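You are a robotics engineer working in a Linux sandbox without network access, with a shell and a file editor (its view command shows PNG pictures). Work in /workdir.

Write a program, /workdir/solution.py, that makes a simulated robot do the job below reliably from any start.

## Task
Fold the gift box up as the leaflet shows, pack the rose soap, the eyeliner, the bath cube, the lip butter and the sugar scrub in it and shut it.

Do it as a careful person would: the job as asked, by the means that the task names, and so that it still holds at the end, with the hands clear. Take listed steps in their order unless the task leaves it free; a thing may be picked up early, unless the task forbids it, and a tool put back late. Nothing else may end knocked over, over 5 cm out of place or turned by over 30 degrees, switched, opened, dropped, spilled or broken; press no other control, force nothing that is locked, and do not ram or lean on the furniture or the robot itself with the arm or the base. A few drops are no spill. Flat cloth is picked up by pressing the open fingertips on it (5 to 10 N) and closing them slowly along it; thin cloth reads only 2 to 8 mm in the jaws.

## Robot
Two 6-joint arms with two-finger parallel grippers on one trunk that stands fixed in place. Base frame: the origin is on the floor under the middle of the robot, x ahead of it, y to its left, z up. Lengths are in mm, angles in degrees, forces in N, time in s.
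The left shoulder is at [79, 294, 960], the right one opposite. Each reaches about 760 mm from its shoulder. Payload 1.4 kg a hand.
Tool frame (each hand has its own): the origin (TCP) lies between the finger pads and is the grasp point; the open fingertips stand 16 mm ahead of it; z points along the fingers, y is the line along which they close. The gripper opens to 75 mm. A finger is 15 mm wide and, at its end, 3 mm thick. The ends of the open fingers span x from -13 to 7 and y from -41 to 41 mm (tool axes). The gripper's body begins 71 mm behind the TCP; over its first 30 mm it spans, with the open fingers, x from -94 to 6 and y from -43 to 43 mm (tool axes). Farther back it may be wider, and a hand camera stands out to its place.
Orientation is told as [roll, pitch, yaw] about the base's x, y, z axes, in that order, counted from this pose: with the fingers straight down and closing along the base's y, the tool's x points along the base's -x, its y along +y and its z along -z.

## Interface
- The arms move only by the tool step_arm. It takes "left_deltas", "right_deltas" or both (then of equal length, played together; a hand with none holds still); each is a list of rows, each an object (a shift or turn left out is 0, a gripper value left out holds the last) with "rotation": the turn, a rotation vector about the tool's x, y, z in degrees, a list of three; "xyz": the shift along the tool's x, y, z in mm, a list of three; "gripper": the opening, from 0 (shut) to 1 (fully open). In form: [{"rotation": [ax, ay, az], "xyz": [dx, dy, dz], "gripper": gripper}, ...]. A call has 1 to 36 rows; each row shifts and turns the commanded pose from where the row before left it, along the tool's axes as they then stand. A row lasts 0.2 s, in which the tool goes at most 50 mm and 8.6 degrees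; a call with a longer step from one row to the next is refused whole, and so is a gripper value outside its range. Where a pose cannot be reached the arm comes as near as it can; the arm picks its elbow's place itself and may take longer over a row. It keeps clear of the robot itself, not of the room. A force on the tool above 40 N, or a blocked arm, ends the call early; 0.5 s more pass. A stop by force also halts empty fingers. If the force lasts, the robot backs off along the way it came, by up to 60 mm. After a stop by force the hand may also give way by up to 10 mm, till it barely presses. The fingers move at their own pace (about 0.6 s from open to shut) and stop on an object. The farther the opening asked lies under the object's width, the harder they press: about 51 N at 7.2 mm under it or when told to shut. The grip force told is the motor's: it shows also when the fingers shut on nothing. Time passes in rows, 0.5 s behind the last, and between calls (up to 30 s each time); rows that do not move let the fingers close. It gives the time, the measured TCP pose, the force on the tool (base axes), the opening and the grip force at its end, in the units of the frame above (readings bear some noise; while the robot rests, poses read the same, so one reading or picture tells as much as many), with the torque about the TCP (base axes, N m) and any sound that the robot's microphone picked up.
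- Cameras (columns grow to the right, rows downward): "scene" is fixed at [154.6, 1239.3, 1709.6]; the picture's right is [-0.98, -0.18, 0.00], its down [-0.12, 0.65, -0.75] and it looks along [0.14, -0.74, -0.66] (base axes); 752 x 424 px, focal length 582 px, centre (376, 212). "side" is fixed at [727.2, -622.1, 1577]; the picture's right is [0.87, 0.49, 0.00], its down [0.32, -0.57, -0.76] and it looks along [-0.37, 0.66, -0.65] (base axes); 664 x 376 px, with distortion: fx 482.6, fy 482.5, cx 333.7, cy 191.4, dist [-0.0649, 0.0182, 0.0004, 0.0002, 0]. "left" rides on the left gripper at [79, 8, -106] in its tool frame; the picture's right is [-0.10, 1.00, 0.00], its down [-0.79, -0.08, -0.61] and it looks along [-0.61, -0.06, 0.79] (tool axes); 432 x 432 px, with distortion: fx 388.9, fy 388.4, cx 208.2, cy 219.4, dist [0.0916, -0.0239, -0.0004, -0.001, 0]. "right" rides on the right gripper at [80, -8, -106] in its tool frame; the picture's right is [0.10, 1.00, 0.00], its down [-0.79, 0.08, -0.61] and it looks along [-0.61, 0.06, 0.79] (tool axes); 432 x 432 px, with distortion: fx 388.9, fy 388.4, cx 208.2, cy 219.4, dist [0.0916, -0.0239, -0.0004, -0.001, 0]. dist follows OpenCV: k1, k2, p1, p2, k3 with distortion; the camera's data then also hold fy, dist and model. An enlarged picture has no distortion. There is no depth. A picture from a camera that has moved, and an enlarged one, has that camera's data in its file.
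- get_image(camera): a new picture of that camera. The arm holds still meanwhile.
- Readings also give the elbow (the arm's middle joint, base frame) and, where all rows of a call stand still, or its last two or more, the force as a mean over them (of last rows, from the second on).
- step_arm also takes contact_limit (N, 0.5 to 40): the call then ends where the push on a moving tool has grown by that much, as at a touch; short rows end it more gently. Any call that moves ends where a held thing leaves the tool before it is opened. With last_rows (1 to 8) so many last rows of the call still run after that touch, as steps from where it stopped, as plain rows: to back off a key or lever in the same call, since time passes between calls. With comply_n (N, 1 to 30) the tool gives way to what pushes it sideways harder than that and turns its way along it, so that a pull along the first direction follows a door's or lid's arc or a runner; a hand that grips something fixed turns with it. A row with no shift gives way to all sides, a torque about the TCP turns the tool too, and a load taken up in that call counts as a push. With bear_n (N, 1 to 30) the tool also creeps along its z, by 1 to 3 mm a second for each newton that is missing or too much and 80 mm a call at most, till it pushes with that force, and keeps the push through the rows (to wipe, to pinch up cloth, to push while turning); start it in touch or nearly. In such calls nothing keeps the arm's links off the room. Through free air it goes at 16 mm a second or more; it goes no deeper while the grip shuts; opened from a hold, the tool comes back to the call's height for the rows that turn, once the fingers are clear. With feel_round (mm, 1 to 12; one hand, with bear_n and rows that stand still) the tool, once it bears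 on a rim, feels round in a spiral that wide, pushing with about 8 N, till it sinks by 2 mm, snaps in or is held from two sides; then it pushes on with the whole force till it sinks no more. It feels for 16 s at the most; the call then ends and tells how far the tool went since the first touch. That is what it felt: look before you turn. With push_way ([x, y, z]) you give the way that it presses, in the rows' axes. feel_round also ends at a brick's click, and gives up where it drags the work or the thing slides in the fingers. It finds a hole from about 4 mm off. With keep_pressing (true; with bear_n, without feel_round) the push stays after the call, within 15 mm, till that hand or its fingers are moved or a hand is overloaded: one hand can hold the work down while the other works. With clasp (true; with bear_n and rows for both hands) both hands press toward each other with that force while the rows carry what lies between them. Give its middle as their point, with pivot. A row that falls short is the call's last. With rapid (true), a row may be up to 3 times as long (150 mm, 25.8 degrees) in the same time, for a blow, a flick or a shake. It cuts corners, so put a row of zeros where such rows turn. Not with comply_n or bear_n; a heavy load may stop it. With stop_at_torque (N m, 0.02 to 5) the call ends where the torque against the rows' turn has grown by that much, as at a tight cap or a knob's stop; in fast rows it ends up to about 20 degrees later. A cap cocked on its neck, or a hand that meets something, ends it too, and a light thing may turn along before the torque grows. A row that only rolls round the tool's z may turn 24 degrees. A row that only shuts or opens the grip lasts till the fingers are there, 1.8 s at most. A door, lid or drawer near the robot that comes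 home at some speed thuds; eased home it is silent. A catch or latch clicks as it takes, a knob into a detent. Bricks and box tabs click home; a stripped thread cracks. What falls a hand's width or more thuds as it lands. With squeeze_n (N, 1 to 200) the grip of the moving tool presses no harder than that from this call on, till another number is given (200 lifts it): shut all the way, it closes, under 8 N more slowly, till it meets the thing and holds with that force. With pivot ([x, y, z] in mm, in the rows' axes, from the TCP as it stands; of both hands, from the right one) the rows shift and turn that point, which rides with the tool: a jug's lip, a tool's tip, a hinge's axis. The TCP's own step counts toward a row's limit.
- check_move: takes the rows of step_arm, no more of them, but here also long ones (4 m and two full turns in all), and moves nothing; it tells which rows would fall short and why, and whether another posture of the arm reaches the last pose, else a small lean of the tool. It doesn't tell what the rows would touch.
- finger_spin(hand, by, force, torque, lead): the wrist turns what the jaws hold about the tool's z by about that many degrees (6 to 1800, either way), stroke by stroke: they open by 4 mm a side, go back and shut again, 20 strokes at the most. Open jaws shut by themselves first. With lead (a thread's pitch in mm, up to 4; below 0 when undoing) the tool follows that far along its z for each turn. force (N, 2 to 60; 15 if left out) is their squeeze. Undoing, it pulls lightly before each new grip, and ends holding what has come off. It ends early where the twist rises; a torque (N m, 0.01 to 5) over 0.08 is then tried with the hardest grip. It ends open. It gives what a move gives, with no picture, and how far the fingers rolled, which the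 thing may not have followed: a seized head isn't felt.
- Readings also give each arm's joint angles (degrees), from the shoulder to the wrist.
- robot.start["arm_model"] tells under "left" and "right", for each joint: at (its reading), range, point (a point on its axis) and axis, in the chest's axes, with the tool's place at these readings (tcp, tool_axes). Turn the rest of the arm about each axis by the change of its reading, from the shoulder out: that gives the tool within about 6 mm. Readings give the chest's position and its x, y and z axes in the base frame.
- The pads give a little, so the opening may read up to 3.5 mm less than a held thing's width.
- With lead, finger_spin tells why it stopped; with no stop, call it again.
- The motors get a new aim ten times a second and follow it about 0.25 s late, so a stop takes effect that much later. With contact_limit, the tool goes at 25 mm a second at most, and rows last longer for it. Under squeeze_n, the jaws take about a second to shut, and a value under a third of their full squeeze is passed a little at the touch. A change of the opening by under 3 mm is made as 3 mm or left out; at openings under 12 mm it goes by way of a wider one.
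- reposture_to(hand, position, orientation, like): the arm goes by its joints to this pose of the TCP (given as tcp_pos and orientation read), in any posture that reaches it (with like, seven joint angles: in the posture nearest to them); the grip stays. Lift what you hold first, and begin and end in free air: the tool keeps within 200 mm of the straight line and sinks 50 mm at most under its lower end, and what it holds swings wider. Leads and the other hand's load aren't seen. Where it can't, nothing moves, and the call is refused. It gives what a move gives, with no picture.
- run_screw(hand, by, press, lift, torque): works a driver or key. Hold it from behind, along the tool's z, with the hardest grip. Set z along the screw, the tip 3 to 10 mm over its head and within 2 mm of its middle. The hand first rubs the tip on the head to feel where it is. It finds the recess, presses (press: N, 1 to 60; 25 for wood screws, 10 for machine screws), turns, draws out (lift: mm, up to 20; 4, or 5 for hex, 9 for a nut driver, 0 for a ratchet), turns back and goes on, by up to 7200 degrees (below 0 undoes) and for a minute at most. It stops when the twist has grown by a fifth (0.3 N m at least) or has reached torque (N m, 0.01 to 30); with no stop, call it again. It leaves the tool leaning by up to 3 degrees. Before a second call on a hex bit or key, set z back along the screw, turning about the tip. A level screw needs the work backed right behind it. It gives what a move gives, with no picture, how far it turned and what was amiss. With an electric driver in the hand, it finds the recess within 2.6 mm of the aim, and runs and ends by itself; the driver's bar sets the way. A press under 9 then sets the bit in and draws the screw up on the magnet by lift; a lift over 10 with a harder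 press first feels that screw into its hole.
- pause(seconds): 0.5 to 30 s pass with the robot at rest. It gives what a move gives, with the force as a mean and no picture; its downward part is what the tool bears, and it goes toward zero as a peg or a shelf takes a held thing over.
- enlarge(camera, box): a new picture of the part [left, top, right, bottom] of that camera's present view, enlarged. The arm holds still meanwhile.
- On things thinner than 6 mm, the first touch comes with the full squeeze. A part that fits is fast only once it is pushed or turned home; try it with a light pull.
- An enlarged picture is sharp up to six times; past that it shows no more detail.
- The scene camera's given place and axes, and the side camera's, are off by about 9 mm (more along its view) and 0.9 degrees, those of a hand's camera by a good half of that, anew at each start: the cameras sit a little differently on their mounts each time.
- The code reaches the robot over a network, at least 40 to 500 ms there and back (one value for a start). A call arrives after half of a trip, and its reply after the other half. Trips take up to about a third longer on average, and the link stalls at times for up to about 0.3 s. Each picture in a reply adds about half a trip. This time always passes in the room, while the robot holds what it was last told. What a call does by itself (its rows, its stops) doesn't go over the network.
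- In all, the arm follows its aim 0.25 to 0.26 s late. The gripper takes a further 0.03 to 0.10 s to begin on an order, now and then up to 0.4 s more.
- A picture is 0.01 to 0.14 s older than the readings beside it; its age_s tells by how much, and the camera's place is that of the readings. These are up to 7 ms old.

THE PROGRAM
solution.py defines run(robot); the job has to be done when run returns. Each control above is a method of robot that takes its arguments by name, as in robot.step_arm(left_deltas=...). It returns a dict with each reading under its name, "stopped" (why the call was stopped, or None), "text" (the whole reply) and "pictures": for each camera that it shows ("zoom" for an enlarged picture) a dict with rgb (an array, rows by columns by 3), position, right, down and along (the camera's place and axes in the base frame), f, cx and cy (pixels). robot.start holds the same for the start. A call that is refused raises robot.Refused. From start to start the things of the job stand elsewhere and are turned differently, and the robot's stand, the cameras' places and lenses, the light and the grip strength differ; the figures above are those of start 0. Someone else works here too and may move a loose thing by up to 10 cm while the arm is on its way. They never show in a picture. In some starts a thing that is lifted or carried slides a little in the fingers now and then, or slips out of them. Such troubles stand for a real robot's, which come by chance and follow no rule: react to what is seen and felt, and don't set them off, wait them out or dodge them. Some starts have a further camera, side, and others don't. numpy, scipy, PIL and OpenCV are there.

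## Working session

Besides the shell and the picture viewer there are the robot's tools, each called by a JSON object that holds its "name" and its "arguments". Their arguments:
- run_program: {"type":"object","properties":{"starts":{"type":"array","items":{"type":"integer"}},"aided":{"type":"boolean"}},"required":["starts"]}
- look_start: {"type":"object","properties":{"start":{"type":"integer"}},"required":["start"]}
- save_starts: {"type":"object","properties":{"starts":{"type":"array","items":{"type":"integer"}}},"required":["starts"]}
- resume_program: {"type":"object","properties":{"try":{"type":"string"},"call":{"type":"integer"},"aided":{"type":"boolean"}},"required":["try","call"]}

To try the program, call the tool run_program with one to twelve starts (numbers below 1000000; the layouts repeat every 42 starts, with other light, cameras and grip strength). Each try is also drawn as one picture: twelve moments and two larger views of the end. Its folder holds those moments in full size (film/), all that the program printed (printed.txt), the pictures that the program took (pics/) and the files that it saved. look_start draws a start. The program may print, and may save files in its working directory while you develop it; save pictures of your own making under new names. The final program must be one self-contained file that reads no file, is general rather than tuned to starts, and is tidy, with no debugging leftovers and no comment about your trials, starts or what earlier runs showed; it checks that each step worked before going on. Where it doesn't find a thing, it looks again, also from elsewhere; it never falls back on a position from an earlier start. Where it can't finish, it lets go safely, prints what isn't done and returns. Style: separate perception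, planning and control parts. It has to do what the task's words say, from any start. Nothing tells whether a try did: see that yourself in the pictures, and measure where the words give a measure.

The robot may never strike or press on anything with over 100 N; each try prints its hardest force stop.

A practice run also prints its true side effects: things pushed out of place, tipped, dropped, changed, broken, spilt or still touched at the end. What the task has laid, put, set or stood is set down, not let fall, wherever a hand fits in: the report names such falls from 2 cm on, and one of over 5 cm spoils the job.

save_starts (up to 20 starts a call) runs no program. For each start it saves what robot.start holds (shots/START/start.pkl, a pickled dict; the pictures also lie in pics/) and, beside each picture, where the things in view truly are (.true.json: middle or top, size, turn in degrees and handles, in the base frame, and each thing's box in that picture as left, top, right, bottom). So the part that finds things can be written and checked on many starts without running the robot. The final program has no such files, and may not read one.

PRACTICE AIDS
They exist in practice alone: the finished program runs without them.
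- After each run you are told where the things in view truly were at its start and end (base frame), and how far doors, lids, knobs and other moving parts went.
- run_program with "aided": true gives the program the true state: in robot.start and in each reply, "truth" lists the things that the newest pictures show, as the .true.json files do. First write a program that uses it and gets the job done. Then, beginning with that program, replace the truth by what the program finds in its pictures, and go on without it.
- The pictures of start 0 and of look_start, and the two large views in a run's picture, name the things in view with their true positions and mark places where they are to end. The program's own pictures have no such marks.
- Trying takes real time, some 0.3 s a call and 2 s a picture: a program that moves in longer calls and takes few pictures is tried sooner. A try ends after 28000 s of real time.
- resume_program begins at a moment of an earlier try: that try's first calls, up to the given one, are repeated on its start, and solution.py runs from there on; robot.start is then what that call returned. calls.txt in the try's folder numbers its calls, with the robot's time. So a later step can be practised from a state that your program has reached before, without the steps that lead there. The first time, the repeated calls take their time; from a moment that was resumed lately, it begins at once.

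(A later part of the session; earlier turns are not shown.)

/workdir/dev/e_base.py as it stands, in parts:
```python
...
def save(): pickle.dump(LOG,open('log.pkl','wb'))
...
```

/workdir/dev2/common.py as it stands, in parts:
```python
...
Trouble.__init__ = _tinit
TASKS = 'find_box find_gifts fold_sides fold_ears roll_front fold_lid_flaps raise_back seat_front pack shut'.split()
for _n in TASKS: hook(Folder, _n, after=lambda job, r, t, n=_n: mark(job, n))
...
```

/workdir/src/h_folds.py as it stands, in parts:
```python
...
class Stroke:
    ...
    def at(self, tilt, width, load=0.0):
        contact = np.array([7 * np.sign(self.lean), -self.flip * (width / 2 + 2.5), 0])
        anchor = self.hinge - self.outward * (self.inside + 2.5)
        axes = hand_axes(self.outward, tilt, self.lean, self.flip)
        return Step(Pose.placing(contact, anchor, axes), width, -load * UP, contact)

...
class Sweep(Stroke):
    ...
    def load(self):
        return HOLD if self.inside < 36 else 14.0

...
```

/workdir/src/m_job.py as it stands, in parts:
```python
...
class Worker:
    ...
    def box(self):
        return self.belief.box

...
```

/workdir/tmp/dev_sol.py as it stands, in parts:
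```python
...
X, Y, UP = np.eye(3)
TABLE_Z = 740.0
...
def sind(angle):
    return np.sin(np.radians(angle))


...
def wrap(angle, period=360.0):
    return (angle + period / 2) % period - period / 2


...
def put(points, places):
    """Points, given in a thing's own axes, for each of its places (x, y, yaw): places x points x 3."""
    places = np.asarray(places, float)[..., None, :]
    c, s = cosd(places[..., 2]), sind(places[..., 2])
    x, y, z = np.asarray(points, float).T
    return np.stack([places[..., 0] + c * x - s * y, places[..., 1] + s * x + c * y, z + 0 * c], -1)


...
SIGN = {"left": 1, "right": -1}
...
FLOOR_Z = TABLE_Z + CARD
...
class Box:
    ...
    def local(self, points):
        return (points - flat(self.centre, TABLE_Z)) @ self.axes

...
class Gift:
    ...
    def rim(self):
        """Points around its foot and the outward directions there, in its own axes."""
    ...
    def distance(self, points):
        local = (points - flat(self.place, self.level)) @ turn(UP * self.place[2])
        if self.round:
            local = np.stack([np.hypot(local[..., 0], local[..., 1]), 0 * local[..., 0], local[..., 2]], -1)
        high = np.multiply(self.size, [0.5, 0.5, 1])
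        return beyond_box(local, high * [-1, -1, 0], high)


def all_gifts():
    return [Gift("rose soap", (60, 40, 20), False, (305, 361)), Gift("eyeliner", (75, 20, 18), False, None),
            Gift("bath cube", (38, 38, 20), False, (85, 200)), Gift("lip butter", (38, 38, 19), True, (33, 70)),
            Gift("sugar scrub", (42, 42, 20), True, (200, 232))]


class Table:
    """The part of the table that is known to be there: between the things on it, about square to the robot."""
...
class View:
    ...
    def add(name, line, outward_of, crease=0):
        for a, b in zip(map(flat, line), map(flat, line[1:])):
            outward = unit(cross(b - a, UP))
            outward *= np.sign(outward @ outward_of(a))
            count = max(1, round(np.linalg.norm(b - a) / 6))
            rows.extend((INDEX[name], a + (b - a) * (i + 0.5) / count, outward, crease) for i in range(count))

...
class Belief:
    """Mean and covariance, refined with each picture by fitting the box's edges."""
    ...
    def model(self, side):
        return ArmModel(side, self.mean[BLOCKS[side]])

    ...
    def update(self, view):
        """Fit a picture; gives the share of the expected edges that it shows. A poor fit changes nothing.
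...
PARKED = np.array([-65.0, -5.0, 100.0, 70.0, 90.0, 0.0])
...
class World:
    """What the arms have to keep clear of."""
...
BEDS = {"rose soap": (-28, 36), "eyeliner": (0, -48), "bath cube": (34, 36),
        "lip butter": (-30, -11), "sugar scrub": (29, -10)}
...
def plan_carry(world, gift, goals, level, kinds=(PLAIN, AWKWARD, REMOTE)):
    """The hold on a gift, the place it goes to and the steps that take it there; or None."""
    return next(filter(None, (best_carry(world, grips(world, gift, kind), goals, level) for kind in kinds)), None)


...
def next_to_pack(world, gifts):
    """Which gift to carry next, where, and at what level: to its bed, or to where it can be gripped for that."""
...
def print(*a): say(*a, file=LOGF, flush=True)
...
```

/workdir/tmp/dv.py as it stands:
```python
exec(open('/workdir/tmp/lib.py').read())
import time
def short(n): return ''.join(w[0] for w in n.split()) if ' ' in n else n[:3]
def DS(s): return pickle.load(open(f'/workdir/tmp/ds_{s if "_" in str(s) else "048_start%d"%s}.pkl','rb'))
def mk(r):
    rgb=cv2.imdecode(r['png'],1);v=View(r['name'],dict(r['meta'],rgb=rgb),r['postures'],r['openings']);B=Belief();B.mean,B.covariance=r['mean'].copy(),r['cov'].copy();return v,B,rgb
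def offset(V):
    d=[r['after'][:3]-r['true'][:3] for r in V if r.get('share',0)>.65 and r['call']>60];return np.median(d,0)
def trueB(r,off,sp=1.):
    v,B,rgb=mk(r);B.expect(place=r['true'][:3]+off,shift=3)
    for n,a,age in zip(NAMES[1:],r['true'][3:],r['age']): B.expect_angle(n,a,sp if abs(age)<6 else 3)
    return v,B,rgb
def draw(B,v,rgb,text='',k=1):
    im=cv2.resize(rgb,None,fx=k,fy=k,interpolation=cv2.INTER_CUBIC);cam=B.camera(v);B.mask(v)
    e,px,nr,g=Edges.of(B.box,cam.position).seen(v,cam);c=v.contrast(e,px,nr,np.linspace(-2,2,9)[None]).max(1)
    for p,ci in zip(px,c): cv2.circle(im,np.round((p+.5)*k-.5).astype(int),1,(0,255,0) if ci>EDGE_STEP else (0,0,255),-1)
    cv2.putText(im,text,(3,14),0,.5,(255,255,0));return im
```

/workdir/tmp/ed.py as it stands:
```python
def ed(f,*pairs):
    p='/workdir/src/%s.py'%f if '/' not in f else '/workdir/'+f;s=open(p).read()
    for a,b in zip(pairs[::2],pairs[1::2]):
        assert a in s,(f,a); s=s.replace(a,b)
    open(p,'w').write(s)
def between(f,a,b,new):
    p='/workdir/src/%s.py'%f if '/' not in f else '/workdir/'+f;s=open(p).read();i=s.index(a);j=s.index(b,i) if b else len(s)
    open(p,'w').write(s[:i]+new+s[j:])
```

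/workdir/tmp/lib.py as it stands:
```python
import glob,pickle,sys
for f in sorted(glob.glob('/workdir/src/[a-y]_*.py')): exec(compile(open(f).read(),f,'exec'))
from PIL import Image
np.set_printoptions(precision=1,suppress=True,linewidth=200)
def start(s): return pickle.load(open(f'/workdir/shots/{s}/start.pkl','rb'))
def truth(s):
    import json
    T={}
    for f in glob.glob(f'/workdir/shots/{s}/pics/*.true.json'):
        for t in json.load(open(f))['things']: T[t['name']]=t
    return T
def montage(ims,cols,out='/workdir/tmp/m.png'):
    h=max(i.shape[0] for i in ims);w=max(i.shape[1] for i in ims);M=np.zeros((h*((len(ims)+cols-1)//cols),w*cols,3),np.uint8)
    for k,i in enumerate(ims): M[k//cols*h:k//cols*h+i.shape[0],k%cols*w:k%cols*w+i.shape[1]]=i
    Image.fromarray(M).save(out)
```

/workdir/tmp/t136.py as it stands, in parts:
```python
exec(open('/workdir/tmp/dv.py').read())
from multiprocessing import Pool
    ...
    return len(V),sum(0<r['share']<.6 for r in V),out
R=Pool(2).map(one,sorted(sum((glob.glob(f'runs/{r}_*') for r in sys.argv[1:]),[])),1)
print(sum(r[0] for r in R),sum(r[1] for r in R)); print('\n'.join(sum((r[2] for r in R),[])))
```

```bash
cd /workdir; awk '/^CARRY 850/,/^MARK pack/' runs/068_start606/log.txt | cut -c1-150; python3 - <<'E'
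import pickle,cv2,numpy as np
from PIL import Image
D=pickle.load(open('/workdir/runs/068_start606/dev.pkl','rb'))
for l in D['log']:
    if 850<=l['call']<=866 or l['call']>888:
        for t in l['r'].get('truth') or []:
            if t['name']=='rose soap': print(l['call'],l['tool'],t['centre'],t['yaw'],t['tilt'],t['foot_top_z'],l['r']['right_width'],l['r']['right_wrist_force'])
ims=[cv2.imdecode(v['png'],1) for v in D['views'] if v['call'] in (813,850,863)]
Image.fromarray(np.hstack(ims)).save('/workdir/tmp/m.png')
E
cat src/f_things.py; grep -n "" src/j_lid.py | sed -n '/Planning: .*gift/,$p' | head -190
```

```text
CARRY 850 rose soap right 0 18 [ 380 -172   48] [387  84 210]
  move #852 t1950 r [ -33.2 -219.8    7.6] tilt-0.1 F [-1 -1  2] w74.9/75 g0 | 421,51,0 fro=90 inn=90 lbe=85 lfe=90 ls=89 rbe=85 rfe=90 rs=89 top=90
  carry #854 t1960 r [-25.   39.1  30.2] tilt-0.0 F [-1 -1  1] w59.7/0 g13 | 421,51,0 bac=37 fro=90 inn=90 lbe=85 lfe=90 ls=89 rbe=85 rs=89 top=90
  touch #860 t1967 r [-28.9  36.1  13.7] tilt0.3 F [ 1  1 12] w59.7/0 g13 | 421,51,0 bac=37 fro=90 inn=90 lbe=85 lfe=90 ls=89 rbe=85 rs=89 top=90
  insist #861 t1969 r [-29.   33.2  82.6] tilt0.3 F [-1 -1  0] w68.6/69 g0 | 418,51,1 bac=37 fro=90 inn=90 lbe=85 lfe=90 ls=89 rbe=85 rs=89 top=90
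  sight #863 right rs 0.96 [385  81  32] err [1 0 1] tilt 29 z743
  mark 863
MARK pack 863 t1970 wall4227 cpu383 418,51,1 bac=37 fro=90 inn=90 lbe=85 lfe=90 ls=89 rbe=85 rs=89 top=90
850 get_image [384.0, -167.0, 750.0] 49.0 0 [740.0, 760.0] 74.9 [1.9, 0.9, -0.7]
851 step_arm [384.0, -167.0, 750.0] 49.0 0 [740.0, 760.0] 74.9 [-0.7, -0.4, 0.4]
852 step_arm [384.0, -167.0, 750.0] 49.0 0 [740.0, 760.0] 74.9 [-1.0, -0.9, 1.9]
853 step_arm [384.0, -167.0, 750.0] 49.0 0 [740.0, 760.0] 59.7 [-2.0, -0.5, 0.4]
854 step_arm [394.0, 86.0, 773.0] -150.0 1 [762.0, 783.0] 59.7 [-1.2, -1.0, 1.3]
855 step_arm [394.0, 87.0, 770.0] -150.0 5 [758.0, 782.0] 59.7 [-0.4, 2.4, 5.8]
856 step_arm [392.0, 88.0, 762.0] -149.0 29 [743.0, 780.0] 60.1 [2.9, 3.1, 3.4]
857 step_arm [389.0, 85.0, 762.0] -149.0 29 [743.0, 780.0] 59.7 [-1.2, -1.8, 0.5]
858 step_arm [390.0, 84.0, 765.0] -149.0 29 [746.0, 784.0] 59.7 [-4.6, -4.4, 0.4]
859 step_arm [391.0, 85.0, 763.0] -149.0 29 [745.0, 782.0] 59.7 [1.7, 1.6, 0.3]
860 step_arm [391.0, 85.0, 762.0] -149.0 30 [743.0, 780.0] 59.7 [1.0, 0.8, 12.0]
861 step_arm [388.0, 85.0, 761.0] -149.0 29 [743.0, 780.0] 68.6 [-1.1, -1.1, -0.3]
862 step_arm [388.0, 85.0, 761.0] -149.0 29 [743.0, 780.0] 74.9 [-2.4, -1.7, 1.3]
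863 get_image [388.0, 85.0, 761.0] -149.0 29 [743.0, 780.0] 74.9 [-2.4, -1.7, 1.3]
864 step_arm [388.0, 85.0, 761.0] -149.0 29 [743.0, 780.0] 43.7 [-0.2, 0.2, 0.5]
865 step_arm [388.0, 85.0, 761.0] -149.0 29 [743.0, 780.0] 43.7 [1.2, 0.9, -0.2]
866 step_arm [388.0, 85.0, 761.0] -149.0 29 [743.0, 780.0] 43.7 [-0.1, -0.8, 2.1]
889 step_arm [388.0, 85.0, 761.0] -150.0 29 [743.0, 780.0] 74.9 [-1.4, -0.5, 1.6]
890 get_image [388.0, 85.0, 761.0] -150.0 29 [743.0, 780.0] 74.9 [-1.4, -0.5, 1.6]
891 step_arm [388.0, 85.0, 761.0] -150.0 29 [743.0, 780.0] 74.9 [0.2, -0.5, 0.3]
892 step_arm [388.0, 85.0, 761.0] -150.0 29 [743.0, 780.0] 74.9 [0.1, -2.6, 1.6]


# ======================================================================================
# Perception: the leaflet and the gifts
# ======================================================================================

def leaflet_scores(view, camera, places, inset):
    """How well the leaflet's white rim shows at each of some places: at most 1."""
    inside, outside = rim_points(LEAFLET, inset)
    least, pixels = view.rgb.min(2), camera.project(put(inside, places))
    coloured = (sample_image(least - 0.8 * view.rgb.max(2), pixels) < 0) & view.usable(camera, pixels)
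    return outline_scores(view, camera, np.log(least + 20), inside, outside, places, 0.35) - coloured.mean(1)


def find_leaflet(sights):
    """Place of the leaflet's lower edge in some views with their cameras, and the sum of its scores in them."""
    return narrow_down(lambda places, inset: sum(leaflet_scores(*sight, places, inset) for sight in sights),
                       (700, 200, 0), (225, 400, 45), (25, 25, 7.5), (25, 14, 8, 5))


def likeness(view, gift):
    """An image that is about 1 higher on a gift than around it. Black is darker or less red than wood and card."""
    if gift.hues is None:
        return np.log(view.rgb + 10) @ np.float32([-2, 0, 1]) / 0.4
    hue, saturation, value = np.moveaxis(cv2.cvtColor(view.rgb / 255, cv2.COLOR_RGB2HSV), -1, 0)
    half = np.ptp(gift.hues) / 2
    return between(wrap(hue - np.mean(gift.hues)), -half, half, 8) * saturation * value / (value + 0.06) / 0.14


def open_to_view(view, camera, box, leaflet):
    """The pixels that are not hidden by the robot, the leaflet or the raised parts of the box."""
    free = view.free.copy()
    for corners in [put(LEAFLET, leaflet)] + [box.corners([name]) for name in NAMES]:
        if corners[:, 2].max() > TABLE_Z + 25 and camera.depth(corners).min() > 10:
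            corners[:, 2] = np.maximum(corners[:, 2], TABLE_Z + 22)
            cv2.fillConvexPoly(free, camera.hull(corners), 0)
    return free


def gift_scores(gift, level, camera, image, free, places, inset):
    """How well the outline of a gift shows at each of some places, on opposite sides alike: at most 1.

    The image holds the likeness and the three colours. Mainly a gift's top shows its colour, as its sides mirror what
    it lies on; where glare hides that colour, any change of colour counts in part.
    """
    top, outward = (put(points, places) for points in gift.rim())
    outward[..., :2] -= places[:, None, :2]
    top[..., 2] = level + gift.size[2]
    outline = top - UP * gift.size[2] * (((top - camera.position) * outward).sum(-1, keepdims=True) < 0)
    outside = camera.project(outline + inset * outward)
    inside = camera.project(np.array([top, outline]) - inset * outward)
    changes = sample_image(image, inside) - sample_image(image, outside)
    steps = np.maximum(np.tanh(1.5 * changes[..., 0]), 0.6 * np.tanh(3 * np.abs(changes[..., 1:]).max(-1) - 0.3))
    steps = np.average(steps, 0, (0.85, 0.15) if level > TABLE_Z or gift.hues is None else (0.6, 0.4))
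    steps = np.where(camera.shows(outside) & (sample_image(free, outside) > 0.99), steps, 0.3)
    return 0.7 * np.minimum(steps, np.roll(steps, steps.shape[1] // 2, 1)).mean(1) + 0.3 * steps.mean(1)


def lettering(view, camera, gift, place, level):
    """How plainly light letters show on a black gift's top, which tells it from a shadow or a gap: 0 to 1."""
    middle = put(grid((0, 0, level + gift.size[2]), (22, 3, 0), (1, 1, 1)), place)
    tones = np.log(sample_image(view.tone, camera.project(middle)) + 10)
    return np.interp(np.ptp(np.percentile(tones, (30, 95))), (0.1, 0.3), (0, 1))


def find_gift(view, camera, gift, world):
    """Where a gift most likely lies in a picture: how well it shows there, its place and its level.

    It counts in a place's favour if the gift last lay there.
    """
    image = np.dstack([likeness(view, gift), np.log(view.rgb + 10)]).astype(np.float32)
    free, others = open_to_view(view, camera, world.box, world.leaflet), world.without(gift)
    cells = np.stack(np.meshgrid(np.arange(130, 860, 5.0), np.arange(-520, 520, 5.0), [TABLE_Z + 12]), -1)[:, :, 0]
    pixels = camera.project(cells)
    seen = camera.shows(pixels) * (camera.depth(cells) > 40) * sample_image(free, pixels)
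    values = sample_image(cv2.blur(image[..., 0], (5, 5)), pixels)
    near, around = (ndimage.gaussian_filter(values * seen, size) / (ndimage.gaussian_filter(seen, size) + 1e-6)
                    for size in (gift.size[1] / 15, gift.size[1] / 5 + 2))
    blobs = (near - around) * seen
    peaks = (blobs == ndimage.maximum_filter(blobs, 9)) & (blobs > 0.15)
    stages = (4, 0.45 * gift.size[0], 4, 90, 10), (2.5, 6, 2, 12, 4), (1.8, 2.1, 0.7, 4, 1)
    best = 0.0, None, TABLE_Z
    for cell in cells[peaks][np.argsort(-blobs[peaks])[:4 if gift.hues else 12]]:
        place, level, pixel = flat(cell), world.box.level(cell), camera.depth(cell) / camera.focal[0]
        for inset, reach, step, sweep, turning in stages:
            places = grid(place, (reach, reach, 0 if gift.round else sweep), (step, step, turning))
            scores = gift_scores(gift, level, camera, image, free, places, max(inset, 1.6 * pixel))
            weights = np.exp(100 * (scores - scores.max())) * (np.abs(places[:, 2] - places[scores.argmax(), 2]) < 25)
            place = weights @ places / weights.sum()
            level = world.box.level(place)
            if scores.max() < 0.4:
                break
        score = scores.max() * (1 if gift.hues else 0.65 + 0.35 * lettering(view, camera, gift, place, level))
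        if gift.place is not None and np.linalg.norm((place - gift.place)[:2]) < 15:
            score += 0.2
        if score > best[0] and others.beyond_things(flat(place, level + 18)) > 6:
            best = score, place, level
    return best
167:# Planning: the gifts
168:# ======================================================================================
169:
170:BEDS = {"rose soap": (-28, 36), "eyeliner": (0, -48), "bath cube": (34, 36),
171:        "lip butter": (-30, -11), "sugar scrub": (29, -10)}
172:LOW_CARRY, HIGH_CARRY = 30.0, 72.0
173:# Kinds of holds: their leans, skews and tilts, and whether they take the near end.
174:PLAIN = (0, 15, -15, 30, -30, 42, -45), (0,), (0,), (False,)
175:AWKWARD = range(-45, 46, 9), (0, 10, -10, 20, -20, 32, -32), (0, 14, -14), (False,)
176:REMOTE = (36, 42, 46, -36, -42, -46), *AWKWARD[1:3], (True,)
177:
178:
179:@dataclass(frozen=True, eq=False)
180:class Grip:
181:    """A hand's hold on a gift: the bearing of the jaws in the gift's axes, and the hand's lean and tilt.
182:
183:    Jaws that come askew turn the gift as they close. A gift at the end of the arm's reach is taken by its `near_end`.
184:    """
185:    side: str
186:    gift: Gift
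187:    across: float
188:    lean: float
189:    skew: float
190:    tilt: float
191:    near_end: bool
192:
193:    @property
194:    def width(self):
195:        return self.gift.size[0 if self.across % 180 == 0 else 1]
196:
197:    @property
198:    def offset(self):
199:        return self.near_end * (4 if self.gift.round else (sum(self.gift.size[:2]) - self.width) * 0.4)
200:
201:    @property
202:    def place(self):
203:        return self.gift.place + [0, 0, self.skew]
204:
205:    def step(self, place, level, opening=0.0):
206:        """Where the hand is when the gift lies at a place."""
207:        across = heading(place[2] + self.across)
208:        height = 4 + 6 * cosd(self.lean) + 7 * abs(sind(self.lean)) + self.width / 2 * abs(sind(self.tilt))
209:        point = flat(place, level + height) + np.sign(self.lean) * self.offset * cross(UP, across)
210:        return Step(Pose.placing([0, 0, -6], point, hand_axes(across, self.tilt, self.lean)), opening)
211:
212:    def around(self, gap):
213:        width = self.width if self.gift.round else (self.width + 20 * abs(sind(self.skew))) / cosd(self.skew)
214:        return self.step(self.place, self.gift.level, min(width + 2 * gap, JAWS))
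215:
216:    @property
217:    def lookout(self):
218:        """The step at which the open hand points at the gift from above the box's walls."""
219:        pose = self.around(0).pose
220:        return Step(pose.backed(-45 / pose.axes[2, 2]).shifted(UP * 12), JAWS)
221:
222:
223:def grips(world, gift, kind=PLAIN):
224:    """The holds of a kind that can be taken on a gift where it lies, each with its cost."""
225:    found = []
226:    bearings = range(0, 360, 30) if gift.round else (90, 270, 0, 180) if gift.size[0] < 62 else (90, 270)
227:    for side, *choice in itertools.product(SIGN, bearings, *kind):
228:        grip = Grip(side, gift, *choice)
229:        if abs(grip.skew) > (10 if gift.round else 72 - grip.width):
230:            continue
231:        step = grip.around(9)
232:        room = world.without(gift).alone(side).room(side, [step, step.shifted(UP * 35), grip.lookout], ("base",))
233:        if room > 0:
234:            cost = 0.5 * (abs(grip.lean) + grip.width + grip.offset - min(room, 10))
235:            cost += abs(grip.skew) + 2 * abs(grip.tilt) + 0.03 * world.effort(side, world.posture(side, step))
236:            found.append((cost, grip))
237:    return sorted(found, key=lambda pair: pair[0])
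238:
239:
240:def carry_way(world, grip, place, level):
241:    """Steps that take a gift low over the table, and over the wall of the box where they must, to a place; or None."""
242:    gift, box, radius = grip.gift, world.box, grip.gift.radius
243:    start, goal = np.r_[grip.place, gift.level], np.r_[place, level]
244:    middle = (start + goal)[:2] / 2
245:    for via in (middle, box.at(0, -160)[:2], middle - [80, 0], middle - [160, 60]):
246:        legs = np.linalg.norm([via - start[:2], goal[:2] - via], axis=1)
247:        count = int(max(legs.sum() / 18, abs(goal[2] - start[2]) / 7)) + 3
248:        way = np.linspace(start, goal, count)
249:        for axis, corners in enumerate(zip(start, via, goal)):
250:            way[:, axis] = np.interp(np.linspace(0, legs.sum(), count), (0, legs[0], legs.sum()), corners)
251:        centres = np.c_[way[:, :2], np.full(count, TABLE_Z + LOW_CARRY + 10)]
252:        way[:, 3] = TABLE_Z + np.interp(box.distances(centres).min(0) - radius, (30, 75), (HIGH_CARRY, LOW_CARRY))
253:        centres[:, 2] = way[:, 3] + radius
254:        leaflet = beyond_leaflet(centres - UP * radius, world.leaflet)
255:        if min(leaflet.min() - 15, box.distances(centres).min() - 4) < radius:
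256:            continue
257:        way = np.r_[np.linspace(start, way[0], 4)[1:-1], way, np.linspace(way[-1], goal, 5)[1:]]
258:        steps = [grip.step(point[:3], point[3], grip.width) for point in way]
259:        if world.room(grip.side, steps[::-2], ("base",)) > 0:
260:            return [replace(step, opening=0) for step in steps]
261:    return None
262:
263:
264:def best_carry(world, holds, goals, level):
265:    """The best of some holds and its way with the gift to one of some places (x, y, yaw, cost); or None."""
266:    options = []
267:    for cost, grip in holds:
268:        free = world.without(grip.gift).alone(grip.side)
269:        for *place, extra in goals:
270:            for turned in wrap(place[2] - grip.place[2]) + np.array([0, -360, 360]):
271:                if abs(turned) < 200:
272:                    goal = np.r_[place[:2], grip.place[2] + turned]
273:                    options.append((cost + extra + 0.03 * abs(turned), grip, free, goal))
274:    best, best_cost = None, np.inf
275:    for cost, grip, free, place in sorted(options, key=lambda option: option[0])[::len(options) // 15000 + 1]:
276:        if cost - 12 >= best_cost:
277:            break
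278:        released = grip.step(place, level, grip.width + 8)
279:        room = free.room(grip.side, [released, released.shifted(UP * HOVER)], ("base",))
280:        if room > 0 and cost - 2 * min(room, 6) < best_cost and (steps := carry_way(free, grip, place, level)):
281:            best, best_cost = (grip, place, steps), cost - 2 * min(room, 6)
282:    return best
283:
284:
285:def plan_carry(world, gift, goals, level, kinds=(PLAIN, AWKWARD, REMOTE)):
286:    """The hold on a gift, the place it goes to and the steps that take it there; or None."""
287:    return next(filter(None, (best_carry(world, grips(world, gift, kind), goals, level) for kind in kinds)), None)
288:
289:
290:def beds(box, gift):
291:    """Places for a gift in the box, with their costs."""
292:    skews = {turned: 0 if gift.round else abs(wrap(turned, gift.period)) for turned in range(0, 360, 15)}
293:    return [(*box.at(*BEDS[gift.name])[:2], box.place[2] + turned, 0.4 * skew)
294:            for turned, skew in skews.items() if (gift.size[0] - gift.size[1]) * sind(skew) < 11]
295:
296:
297:def bedded(box, gift, tolerance):
298:    return gift.set_down and np.linalg.norm(box.local(gift.middle)[:2] - BEDS[gift.name]) < tolerance
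299:
300:
301:def packing_cost(world):
302:    """How far the right hand has to lean for the farthest bed; more if gifts have to be passed to the left one."""
303:    gift = next(gift for gift in all_gifts() if BEDS[gift.name] == max(BEDS.values()))
304:    gift.found(np.array(beds(world.box, gift)[0][:3]) + [6, 6, 0], FLOOR_Z)
305:    holds = grips(world, gift, ((24, 33, 42, -24, -33, -42), (0, 30, -30), *PLAIN[2:]))
306:    return min((0.8 * (abs(grip.lean) - 24) + 50 * (grip.side == "left") for _, grip in holds), default=np.inf)
307:
308:
309:# ======================================================================================
310:# Planning: where to work
311:# ======================================================================================
312:
313:HOME = np.array([395.0, 135.0, 0.0])  # where both arms reach the box well
314:HANDY = np.array([420.0, -150.0])  # where the right arm can take any hold on a gift
315:MOVING_COST = 14.0
316:
317:
318:def slide(box, place):
319:    """The box on its way to a place."""
320:    count = int(max(np.linalg.norm((place - box.place)[:2]) / 14, abs(place[2] - box.place[2]) / 3)) + 2
321:    return [box.moved(between) for between in np.linspace(box.place, place, count)]
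322:
323:
324:def pulls(boxes, side):
325:    """Ways to slide the box by a side wall that stands."""
326:    moves = []
327:    for name, v, lean, flip in itertools.product(SIDES, (0, 35, -35), (0, 15, -15, 30, -30), (1, -1)):
328:        if boxes[0][name] > 60:
329:            sign = PANELS[name].outward[0]
330:            slanted = [hand_axes(sign * box.axes[:, 0], box[name] - 90, lean, flip) for box in boxes]
331:            steps = [Step(Pose(box.on(name, sign * 104, v), axes), 0) for box, axes in zip(boxes, slanted)]
332:            steps[0] = replace(steps[0], opening=30)
333:            moves.append(Move(side, steps[0].shifted(UP * 55), steps, (name,),
334:                              0.05 * abs(v - 20) + 0.3 * abs(lean), boxes))
335:    return moves
336:
337:
338:def drags(boxes, side):
339:    """Ways to slide the flat blank with the open fingertips; it follows best if they bear on its middle."""
340:    moves, lying = [], tuple(name for name in NAMES if boxes[0].corners([name])[:, 2].max() < FLOOR_Z + 2)
341:    for u, v, yaw, lean in itertools.product((0, -40, 40, -80), (60, 20, 110), range(0, 360, 30), (0, 15, -15, 30)):
342:        contact = np.array([7.0 * np.sign(lean), 0, 0])
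343:        poses = [Pose.placing(contact, box.at(u, v, CARD), box.axes @ hand_axes(heading(yaw), 0, lean))
344:                 for box in boxes]
345:        pull = (poses[-1].point - poses[0].point) / max(np.linalg.norm(poses[-1].point - poses[0].point), 15)
346:        steps = [Step(pose, JAWS, 12 * (0.4 * pull - UP), contact) for pose in poses]
347:        moves.append(Move(side, Step(poses[0], JAWS).shifted(UP * HOVER), steps,
348:                          lying, 0.2 * np.hypot(u, v - 60) + 0.4 * abs(lean), boxes))
349:    return moves
350:
351:
352:def plan_slide(world, place):
353:    boxes = slide(world.box, place)
354:    return plan_one(world.alone("left"), pulls(boxes, "left") or drags(boxes, "left"))
355:
356:
```

View /workdir/tmp/m.png

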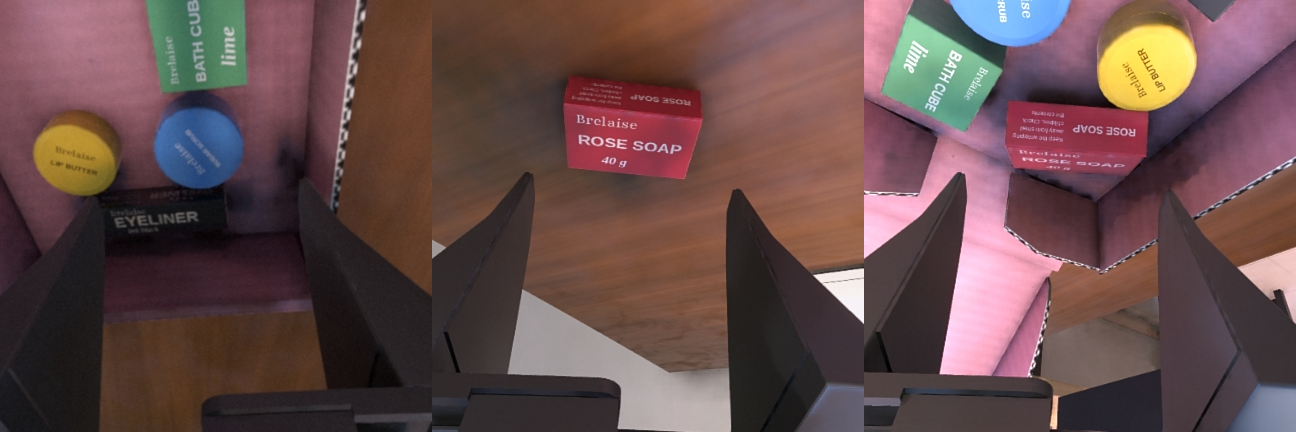

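```bash
cd /workdir; sed -n '/^def in_the_way/,$p' src/j_lid.py; sed -n '/^class Gift/,/^def all_gifts/p' src/c_box.py; grep -A4 "^def all_gifts" src/c_box.py
```

```text
def in_the_way(gifts, boxes, spheres=()):
    return [gift for gift in gifts if gift.level == TABLE_Z and beyond_work(gift.top(gift.place), boxes, spheres) < 12]


def crowding_cost(world, fixed, boxes, plan):
    """The cost of the gifts that lie in the way of some work and for which no other place is free."""
    cost, spheres = 0, world.swept(plan.moves)
    for gift in in_the_way(world.without(*fixed).gifts, boxes, spheres):
        if places := aside_places(world, gift, boxes, spheres):
            world = replace(world, gifts=world.without(gift).gifts + [replace(gift, place=np.array(places[0][:3]))])
        else:
            cost += 60
    return cost


def best_place(world, planner, fixed):
    """The place for the box at which some work is best done, if it is worth moving for, and the plan for it there.

    Gifts other than the `fixed` ones count as a cost only, since they can be set aside.
    """
    box, bare = world.box, replace(world, gifts=fixed)
    chosen, best_plan = None, planner(bare)
    best_cost, hoped = best_plan.cost + crowding_cost(world, fixed, [box], best_plan), 28.0
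    usual = grid(HOME, (100, 180, 20), (20, 45, 10))
    places = np.r_[usual, grid(HOME + [10, -22, -5], (100, 180, 30), (20, 45, 10))]
    extras = (MOVING_COST + (0 if max(box[name] for name in SIDES) > 60 else 25)
              + np.linalg.norm((places - HOME) * [0.12, 0.06, 0.35], axis=1))
    extras[len(usual):] += 30
    gap = min(beyond_leaflet(box.carry(EDGE_PANEL, EDGE_POINT), world.leaflet).min() - 2, 15)
    for extra, place in sorted(zip(extras, places), key=lambda pair: pair[0]):
        if extra + 0.8 * min(best_plan.cost, hoped) >= best_cost:
            break
        boxes = [box.moved(between) for between in np.linspace(box.place, place, 6)[1:]]
        overhang = world.table.beyond(boxes[-1].corners(["base"])).max()
        if (overhang > 60 or in_the_way(fixed, boxes)
                or min(beyond_leaflet(b.carry(EDGE_PANEL, EDGE_POINT), world.leaflet).min() for b in boxes) < gap):
            continue
        extra += 6 * len(in_the_way(world.gifts, boxes)) + max(overhang - 30, 0)
        plan, hoped = planner(replace(bare, box=boxes[-1])), hoped + 0.7
        if extra + plan.cost < best_cost:
            extra += crowding_cost(world, fixed, slide(box, place), plan)
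        if extra + plan.cost < best_cost:
            nearby = max(planner(replace(bare, box=box.moved(place + shift * X))).cost for shift in (-6, 6))
            cost = extra + plan.cost + np.clip(nearby - plan.cost, 0, 15)
            if cost < best_cost and plan_slide(bare, place).moves:
                chosen, best_plan, best_cost = place, plan, cost
    return chosen, best_plan


def aside_places(world, gift, boxes, spheres):
    """Free places for a gift, with their costs: best is well clear of all later work, and easy to reach."""
    turning = gift.period / 3
    places = grid((440, -130, gift.place[2]), (240, 300, 0 if gift.round else turning), (20, 20, turning))
    reach = np.linalg.norm((places - SHOULDER["right"])[:, :2], axis=1)
    known = (world.table.beyond(places) < 12) & (reach < 650)
    places, reach = places[known], reach[known]
    tops = gift.top(places)
    gaps = np.min([other.distance(tops).min(1) for other in world.without(gift).gifts], 0)
    room = np.minimum(beyond_work(tops, boxes[::-3] + boxes[:1], spheres),
                      beyond_leaflet(tops, world.leaflet).min(1) - 10)
    later = beyond_work(tops, [Box.blank(*HOME), Box.blank(*HOME - 60 * Y)])
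    shortfalls = np.maximum([70 - later, 45 - gaps, 35 - room, reach - 520,
                             290 - places[:, 0], world.table.beyond(places) + 10], 0)
    costs = [0.3, 0.4, 0.6, 0.1, 0.3, 0.3] @ shortfalls + 0.03 * np.linalg.norm(places - gift.place, axis=1)
    free = [(*places[i], costs[i]) for i in np.argsort(costs) if room[i] > 19 and gaps[i] > 15]
    return free[:60] + free[60::len(free) // 100 + 1]


def next_aside(world, gifts, boxes, spheres):
    """One of some gifts that can be set aside, or else a neighbour that hems one in, and the places for it; or None."""
    neighbours = [other for other in world.without(*gifts).gifts for gift in gifts
                  if gift.distance(other.middle) < 110
                  and len(grips(world.without(other), gift)) > 2 * len(grips(world, gift))]
    for gift in gifts + neighbours:
        places = [place for place in aside_places(world, gift, boxes, spheres)
                  if np.linalg.norm(place[:2] - gift.place[:2]) > 15]
        if plan_carry(world, gift, places, TABLE_Z):
            return gift, places, TABLE_Z
    return None


def halts(world, gift):
    """Places from which a gift can be taken to its bed; failing those, places where it is easier to reach."""
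    places = aside_places(world, gift, [world.box], ())
    yield [place for place in places[::2] if plan_carry(
        world.without(gift), replace(gift, place=np.array(place[:3])), beds(world.box, gift), FLOOR_Z, [PLAIN])]
    distances = np.linalg.norm([place[:2] - HANDY for place in [gift.place] + places], axis=1)
    yield [(*place[:3], distance / 2) for place, distance in zip(places, distances[1:]) if distance < distances[0] - 30]


def next_to_pack(world, gifts):
    """Which gift to carry next, where, and at what level: to its bed, or to where it can be gripped for that."""
    outside = [gift for gift in gifts if gift.level == TABLE_Z]
    errands = itertools.chain(((gift, beds(world.box, gift), FLOOR_Z) for gift in gifts),
                              ((gift, places, TABLE_Z) for gift in outside for places in halts(world, gift)))
    rounds = zip(([PLAIN], [AWKWARD, REMOTE]), itertools.tee(errands))
    return next((errand for kinds, listed in rounds for errand in listed if plan_carry(world, *errand, kinds)), None)
class Gift:
    """A gift: its size and range of hues (none for black), and once it is found its place (x, y, yaw) and level."""
    name: str
    size: tuple
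    round: bool
    hues: tuple
    place: np.ndarray = None
    level: float = TABLE_Z
    set_down: bool = False

    @property
    def radius(self):
        return self.size[0] / 2 if self.round else np.hypot(*self.size[:2]) / 2

    @property
    def period(self):
        return 90 if self.size[0] == self.size[1] else 180

    @property
    def middle(self):
        return flat(self.place, self.level + self.size[2] / 2)

    def found(self, place, level):
        """Take a new place; of the turns that look alike, the one nearest to the last is kept."""
        if self.place is not None:
            place = flat(place, self.place[2] + (0 if self.round else wrap(place[2] - self.place[2], self.period)))
        self.place, self.level = place, level

    def rim(self):
        """Points around its foot and the outward directions there, in its own axes."""
        if self.round:
            outward = np.array([heading(angle) for angle in range(0, 360, 15)])
            return outward * self.radius, outward
        outward = np.repeat([X, Y, -X, -Y], 6, 0)
        along = np.cross(UP, outward) * np.tile(np.linspace(-0.8, 0.8, 6), 4)[:, None]
        return (outward + along) * self.size / 2, outward

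    def top(self, places):
        """Points around its top and in the middle, when it lies on the table at each of some places."""
        return put(np.r_[self.rim()[0], [[0, 0, 0]]] + UP * (TABLE_Z + self.size[2]), places)

    def distance(self, points):
        local = (points - flat(self.place, self.level)) @ turn(UP * self.place[2])
        if self.round:
            local = np.stack([np.hypot(local[..., 0], local[..., 1]), 0 * local[..., 0], local[..., 2]], -1)
        high = np.multiply(self.size, [0.5, 0.5, 1])
        return beyond_box(local, high * [-1, -1, 0], high)


def all_gifts():
def all_gifts():
    return [Gift("rose soap", (60, 40, 20), False, (305, 361)), Gift("eyeliner", (75, 20, 18), False, None),
            Gift("bath cube", (38, 38, 20), False, (85, 200)), Gift("lip butter", (38, 38, 19), True, (33, 70)),
            Gift("sugar scrub", (42, 42, 20), True, (200, 232))]
```

```bash
cd /workdir; for s in 602 606; do grep -B2 -A22 "^FORCED roll" runs/068_start$s/log.txt | cut -c1-135; echo; done; for s in 599 600 601 603 604 605 607 608; do grep -B1 -A3 "^FORCED roll" runs/068_start$s/log.txt | grep insist | sed 's/.*| //' | awk '{printf "%s  ", $1}'; echo; done
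```

```text
  insist #411 t806 r [-42.4 -70.5  86.1] tilt-11.6 F [-3 -6  2] w25.8/26 g0 | 436,90,-10 fro=91 inn=41 lbe=82 lfe=92 ls=80 rbe=83 rs=84
  insist #412 t808 r [-42.7 -69.9  77.5] tilt-10.3 F [ 0 -1  3] w46.2/46 g0 | 436,90,-10 fro=91 inn=52 lbe=82 lfe=93 ls=80 rbe=83 rs=84
FORCED roll cut 8
TROUBLE 412 forced
  insist #413 t810 l [-5.4 47.5 69. ] tilt-0.2 F [ 4 -1  0] w0.0/0 g40 | 436,90,-10 fro=91 inn=52 lbe=82 lfe=93 ls=80 rbe=83 rs=84 top=
  insist #414 t812 r [-55.8 -74.3 145.2] tilt-10.0 F [2 1 0] w71.1/71 g0 | 456,173,-17 fro=50 inn=27 lbe=82 lfe=90 ls=80 rbe=82 rfe=85 
  look #417 scene 0.56 [-21.9 -81.4   6.7] 
  look #419 left 0.53 [-21.9 -81.4   6.7] ls+8 fro+5 top+23 inn+41
  look #421 left 0.27 [-21.9 -81.4   6.7] ls+8 fro+5 top+23 inn+41
  look #423 left 0.02 [-21.9 -81.4   6.7] ls+8 fro+5 top+23 inn+41
  look #425 left 0.67 [-25.2 -68.8   0.1] ls+8 fro+44 top+23 inn-23 rfe+6
SEEN n5 430,104,-16 fro=94(+44) lbe=83 lfe=88(-2) ls=88(+8) rbe=83 rfe=90(+6) rs=86 top=27(+23)
WRONG None {'left side': np.float64(7.700000000000003), 'front': np.float64(43.606856198482824)} [-25.2 -68.8   0.1]
  mark 425
  sight #426 scene rs 1.20 [626   7  17] err [ 3 -4  2] tilt 0 z740
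  sight #428 left rs 1.19 [623  10  16] err [ 1 -1  1] tilt 0 z740
  sight #429 scene bc 0.00 None 
  sight #431 right bc 1.09 [ 663 -128  -68] err [ 0  0 89] tilt 0 z740
  sight #432 scene lb 0.35 [631 -43   0] err [-7 18  0] tilt 0 z740
  sight #434 right lb 1.20 [639 -60   0] err [0 0 0] tilt 0 z740
  sight #435 scene ss 0.31 [ 570 -480    0] err [ 192 -324    0] tilt 0 z740
  sight #437 right ss 1.20 [ 378 -155    0] err [0 0 0] tilt 0 z740
  sight #438 scene eye 1.13 [ 559 -124   34] err [-4  8 -3] tilt 0 z740
  sight #440 right eye 1.19 [ 565 -135   37] err [ 2 -2  0] tilt 0 z740
MARK find_gifts 440 t912 wall1923 cpu163 456,173,-17 fro=50 inn=27 lfe=90 ls=80 rbe=82 rfe=85 rs=84 top=4

  insist #334 t660 r [-46.1 -87.8  89.7] tilt-14.7 F [-1 -3  1] w0.0/0 g38 | 381,144,10 fro=79 inn=33 lbe=83 lfe=88 ls=83 rbe=85 rs=87 
  insist #335 t662 r [-46.8 -73.8  84.5] tilt-11.5 F [ 0 -6  2] w25.7/26 g0 | 381,144,10 fro=90 inn=40 lbe=83 lfe=91 ls=83 rbe=85 rs=87
FORCED roll cut 7
TROUBLE 335 forced
  insist #336 t664 l [-28.3  49.1  74.5] tilt0.1 F [-1  0 -1] w0.0/0 g34 | 381,146,10 fro=90 inn=40 lbe=83 lfe=91 ls=83 rbe=85 rfe=90 t
  insist #337 t666 r [-64.5 -85.5 150.5] tilt-11.3 F [ 1  1 -2] w51.1/51 g0 | 374,242,5 fro=48 inn=22 lbe=83 lfe=85 ls=83 rbe=84 rfe=86
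  look #340 scene 0.63 [  0.6 -65.   -0.3] ls+5 rbe-87
  look #342 left 0.33 [  0.6 -65.   -0.3] ls+5 fro+7 top+26 inn+46
  look #344 left 0.33 [  0.6 -65.   -0.3] ls+5 fro+7 top+26 inn+46 rbe-87
  look #346 left 0.31 [  0.6 -65.   -0.3] ls+5 fro+7 top+26 inn+46 rbe-87
  look #348 left 0.13 [  0.6 -65.   -0.3] ls+5 fro+7 top+26 inn+46 rbe-87
  look #351 scene 0.97 [-4.1 -4.6 -0.2] ls+5
  look #353 left 0.86 [-4.4 -4.1 -0.2] fro+7 top+26 inn+46
  look #355 left 0.63 [-4.4 -4.  -0.2] fro+7 top+26 inn+46
  look #357 left 0.81 [-4.6 -3.9 -0.2] fro+7 top+26 inn+46
  look #359 left 0.81 [-4.6 -4.  -0.2] fro+7 top+26 inn+46
  look #362 scene 0.95 [-4.  -4.3 -0.2] ls+5
  look #364 right 0.82 [-3.9 -4.  -0.2] fro+8 top+26 inn+46
  look #366 right 0.94 [-4.3 -3.6 -0.2] fro+8 top+26 inn+46
  look #368 left 0.89 [-4.3 -3.5 -0.2] fro+8 top+26 inn+46
  look #370 left 0.79 [-4.5 -3.6 -0.3] fro+8 top+26 inn+46
TROUBLE 372 the box can't be made out
SEEN n15 377,140,10 fro=55(+8) inn=68(+46) lbe=84 lfe=88(+3) ls=88(+5) rbe=85 rfe=88 rs=88 top=27(+26)
WRONG the box can't be made out {'front': np.float64(8.5)} [   3.2 -101.2    5.2]
  look #375 scene 0.98 [-4.2 -4.2 -0.3] ls+5

367,137,0  367,137,0  366,138,0  
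391,273,19  391,273,19  386,287,18  
395,176,-1  396,221,-2  393,223,-3  
388,131,0  388,131,0  390,215,-7  
395,141,0  395,143,0  404,240,-5  
407,136,-1  407,138,-1  418,228,-6  
402,137,-1  405,197,-4  405,199,-4  
392,139,-1  392,139,-1  390,140,-1  
```

```bash
cd /workdir; grep -n "busy" src/*.py dev2/common.py dev2/harness.py | cut -c1-130; python3 - <<'E'
exec(open('tmp/ed.py').read())
between('j_lid','def beds(box, gift):','def packing_cost','''def bed(gift, turned):
    """A gift's spot in the box and how far askew it lies. Askew it lies farther back, clear of the gift before it."""
    skew = 0 if gift.round else abs(wrap(turned, gift.period))
    return np.add(BEDS[gift.name], (0, min(skew, 30) / 4)), skew


def beds(box, gift):
    """Places for a gift in the box, with their costs."""
    spots = {turned: bed(gift, turned) for turned in range(0, 360, 15)}
    return [(*box.at(*spot)[:2], box.place[2] + turned, 0.4 * skew)
            for turned, (spot, skew) in spots.items() if (gift.size[0] - gift.size[1]) * sind(skew) < 11]


def bedded(box, gift, tolerance):
    spot, _ = bed(gift, gift.place[2] - box.place[2])
    return gift.set_down and np.linalg.norm(box.local(gift.middle)[:2] - spot) < tolerance


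''')
E
cat > tmp/t138.py <<'E'
exec(open('/workdir/tmp/dv.py').read())
from multiprocessing import Pool
bed1=bed
def bed0(g,t): return np.array(BEDS[g.name]),bed1(g,t)[1]
def one(d):
    global bed
    M=[pickle.loads(m) for m in pickle.load(open(d+'/dev.pkl','rb'))['marks'].values()]
    M=[m for m in M if m['tag'] in('seat_front','raise_back')]
    if not M: return d+' none'
    R=M[-1]; B=Belief(); B.mean=R['mean']; T=Table.__new__(Table); T.reaches=R['table']; out=[]
    for bed in (bed0,bed1):
        gifts=all_gifts()
        for g,x in zip(gifts,R['gifts']): vars(g).update(copy.deepcopy(x))
        W=World(B.box,R['job']['leaflet'],gifts,{k:B.model(k) for k in SIGN},{k:PARKED for k in SIGN},{k:75 for k in SIGN},{k:0 for k in SIGN},T); s=''
        for _ in range(12):
            e=next_to_pack(W,[g for g in gifts if not bedded(W.box,g,9)])
            if not e: break
            grip,place,_=plan_carry(W,*e); g=e[0]; g.place,g.level,g.set_down=place,e[2],True
            s+=' %s%s'%(short(g.name),'L' if grip.side=='left' else '')+(':%d'%round(bed1(g,place[2]-W.box.place[2])[1]) if e[2]>TABLE_Z else '>')
        gap=min(a.distance(put(b.rim()[0]*([1,1,1])+UP*(FLOOR_Z+5),b.place)).min() for a in gifts for b in gifts if a is not b)
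        out.append(s.replace(':0','')+' gap%.0f'%gap+('' if all(g.level>TABLE_Z for g in gifts) else ' FAIL'))
    return d[5:]+(out[0] +' same' if out[0]==out[1] else ' ||'.join(out))
for r in Pool(2).imap(one,sorted(sum((glob.glob(f'runs/{r}_*') for r in sys.argv[1:]),[]))): print(r,flush=True)
E
time OMP_NUM_THREADS=1 OPENBLAS_NUM_THREADS=1 timeout 560 python3 tmp/t138.py 062 063 068
```

```text
src/m_job.py:25:        self.calibrated, self.busy, self.random = set(), set(), np.random.default_rng(0)
src/m_job.py:33:        return [side for side in SIGN if side not in self.busy]
src/m_job.py:68:        self.busy.add(move.side)
src/m_job.py:86:        self.busy.discard(side)
src/m_job.py:90:        for side in sorted(self.busy):
src/m_job.py:273:        self.busy.add(side)
src/m_job.py:375:        self.busy.discard(side)
dev2/common.py:29:    if not job.busy: mark(job, 'seen', True)
062_start547 rs bc lb ss eye> eye gap6 same
062_start554 rsL eye bc lb ss gap6 same
062_start556 eye bc lb ss rs> rs:30 gap1 || eye bc lb ss rs:30 gap6
062_start557 rs:15 eye bc:15 lb> lb ss> ss gap3 || rs:15 eye bc lb> lb ss> ss gap6
062_start569 rs eye bc lb ss gap6 same
062_start572 bc lb ssL rs> eye> rs:30 eye> eye gap1 || bc lb ssL rs> rs:30 eye> eye gap6
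062_start577 rs eye bc lbL ss gap6 same
062_start581 eye bcL ssL lb> lb rs> rs:30 gap1 || eye bcL ssL lb> lb rsL:30 gap6
062_start583 rs bc lb ss eye> eye gap6 same
062_start584 rs eye bc lb ss gap6 same
062_start585 rs bcL lbL ss eye> eye gap6 same
062_start589 rs lb ss bc:15 eye> eye gap6 || rs lb ss bc:15 eye> eye gap7
063_start630 rs bcL lb ssL eyeL gap6 same
063_start632 rs bc lb ss gap6 FAIL same
063_start633 rs eye bc lbL ss gap6 same
063_start636 rs eye bc lb ss gap6 same
063_start643 rs eye bc lbL ssL gap6 same
063_start645 rs bc lbL ss eye> eye gap6 same
063_start651 rs eye bc lbL ss gap6 same
063_start652 rs eye bc lbL ss gap6 same
063_start655 rs eye bc lb ss gap6 same
063_start659 rsL eye bc lb ss gap6 same
063_start663 bc lb ssL eye> eyeL rsL> rs> rs:30 gap1 || bc lb ssL eye> eyeL rsL> rsL:30 gap6
063_start664 rs eye bc lb ss gap6 same
068_start599 rs:30 eye bc:15 lb> lb ss> ss gap3 || rs:30 eye bc lb> lb ss> ss gap6
068_start600 rs bc lbL ss eye> eye gap6 same
068_start601 rs eye bcL lbL ss gap6 same
068_start602 eye bc lb ss rs> rs:30 gap1 || eye bc lb ss rs:30 gap6
068_start603 rs:15 bc lbL ss eye> eye gap6 || rs bc lbL ss eye> eye gap6
068_start604 rs eye bc lb ss gap6 same
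068_start605 rs eye bc lb ss gap6 same
068_start606 eye bc lb ssL rs> rs:30 gap1 || eye bc lb ssL rs> rs:30 gap6
068_start607 rs eye bc lb ss gap6 same
068_start608 rs eye lb ss bc:15 gap3 || rs eye lb ss bc:30 gap6
real	3m21.639s
user	6m13.773s
sys	0m2.786s
```

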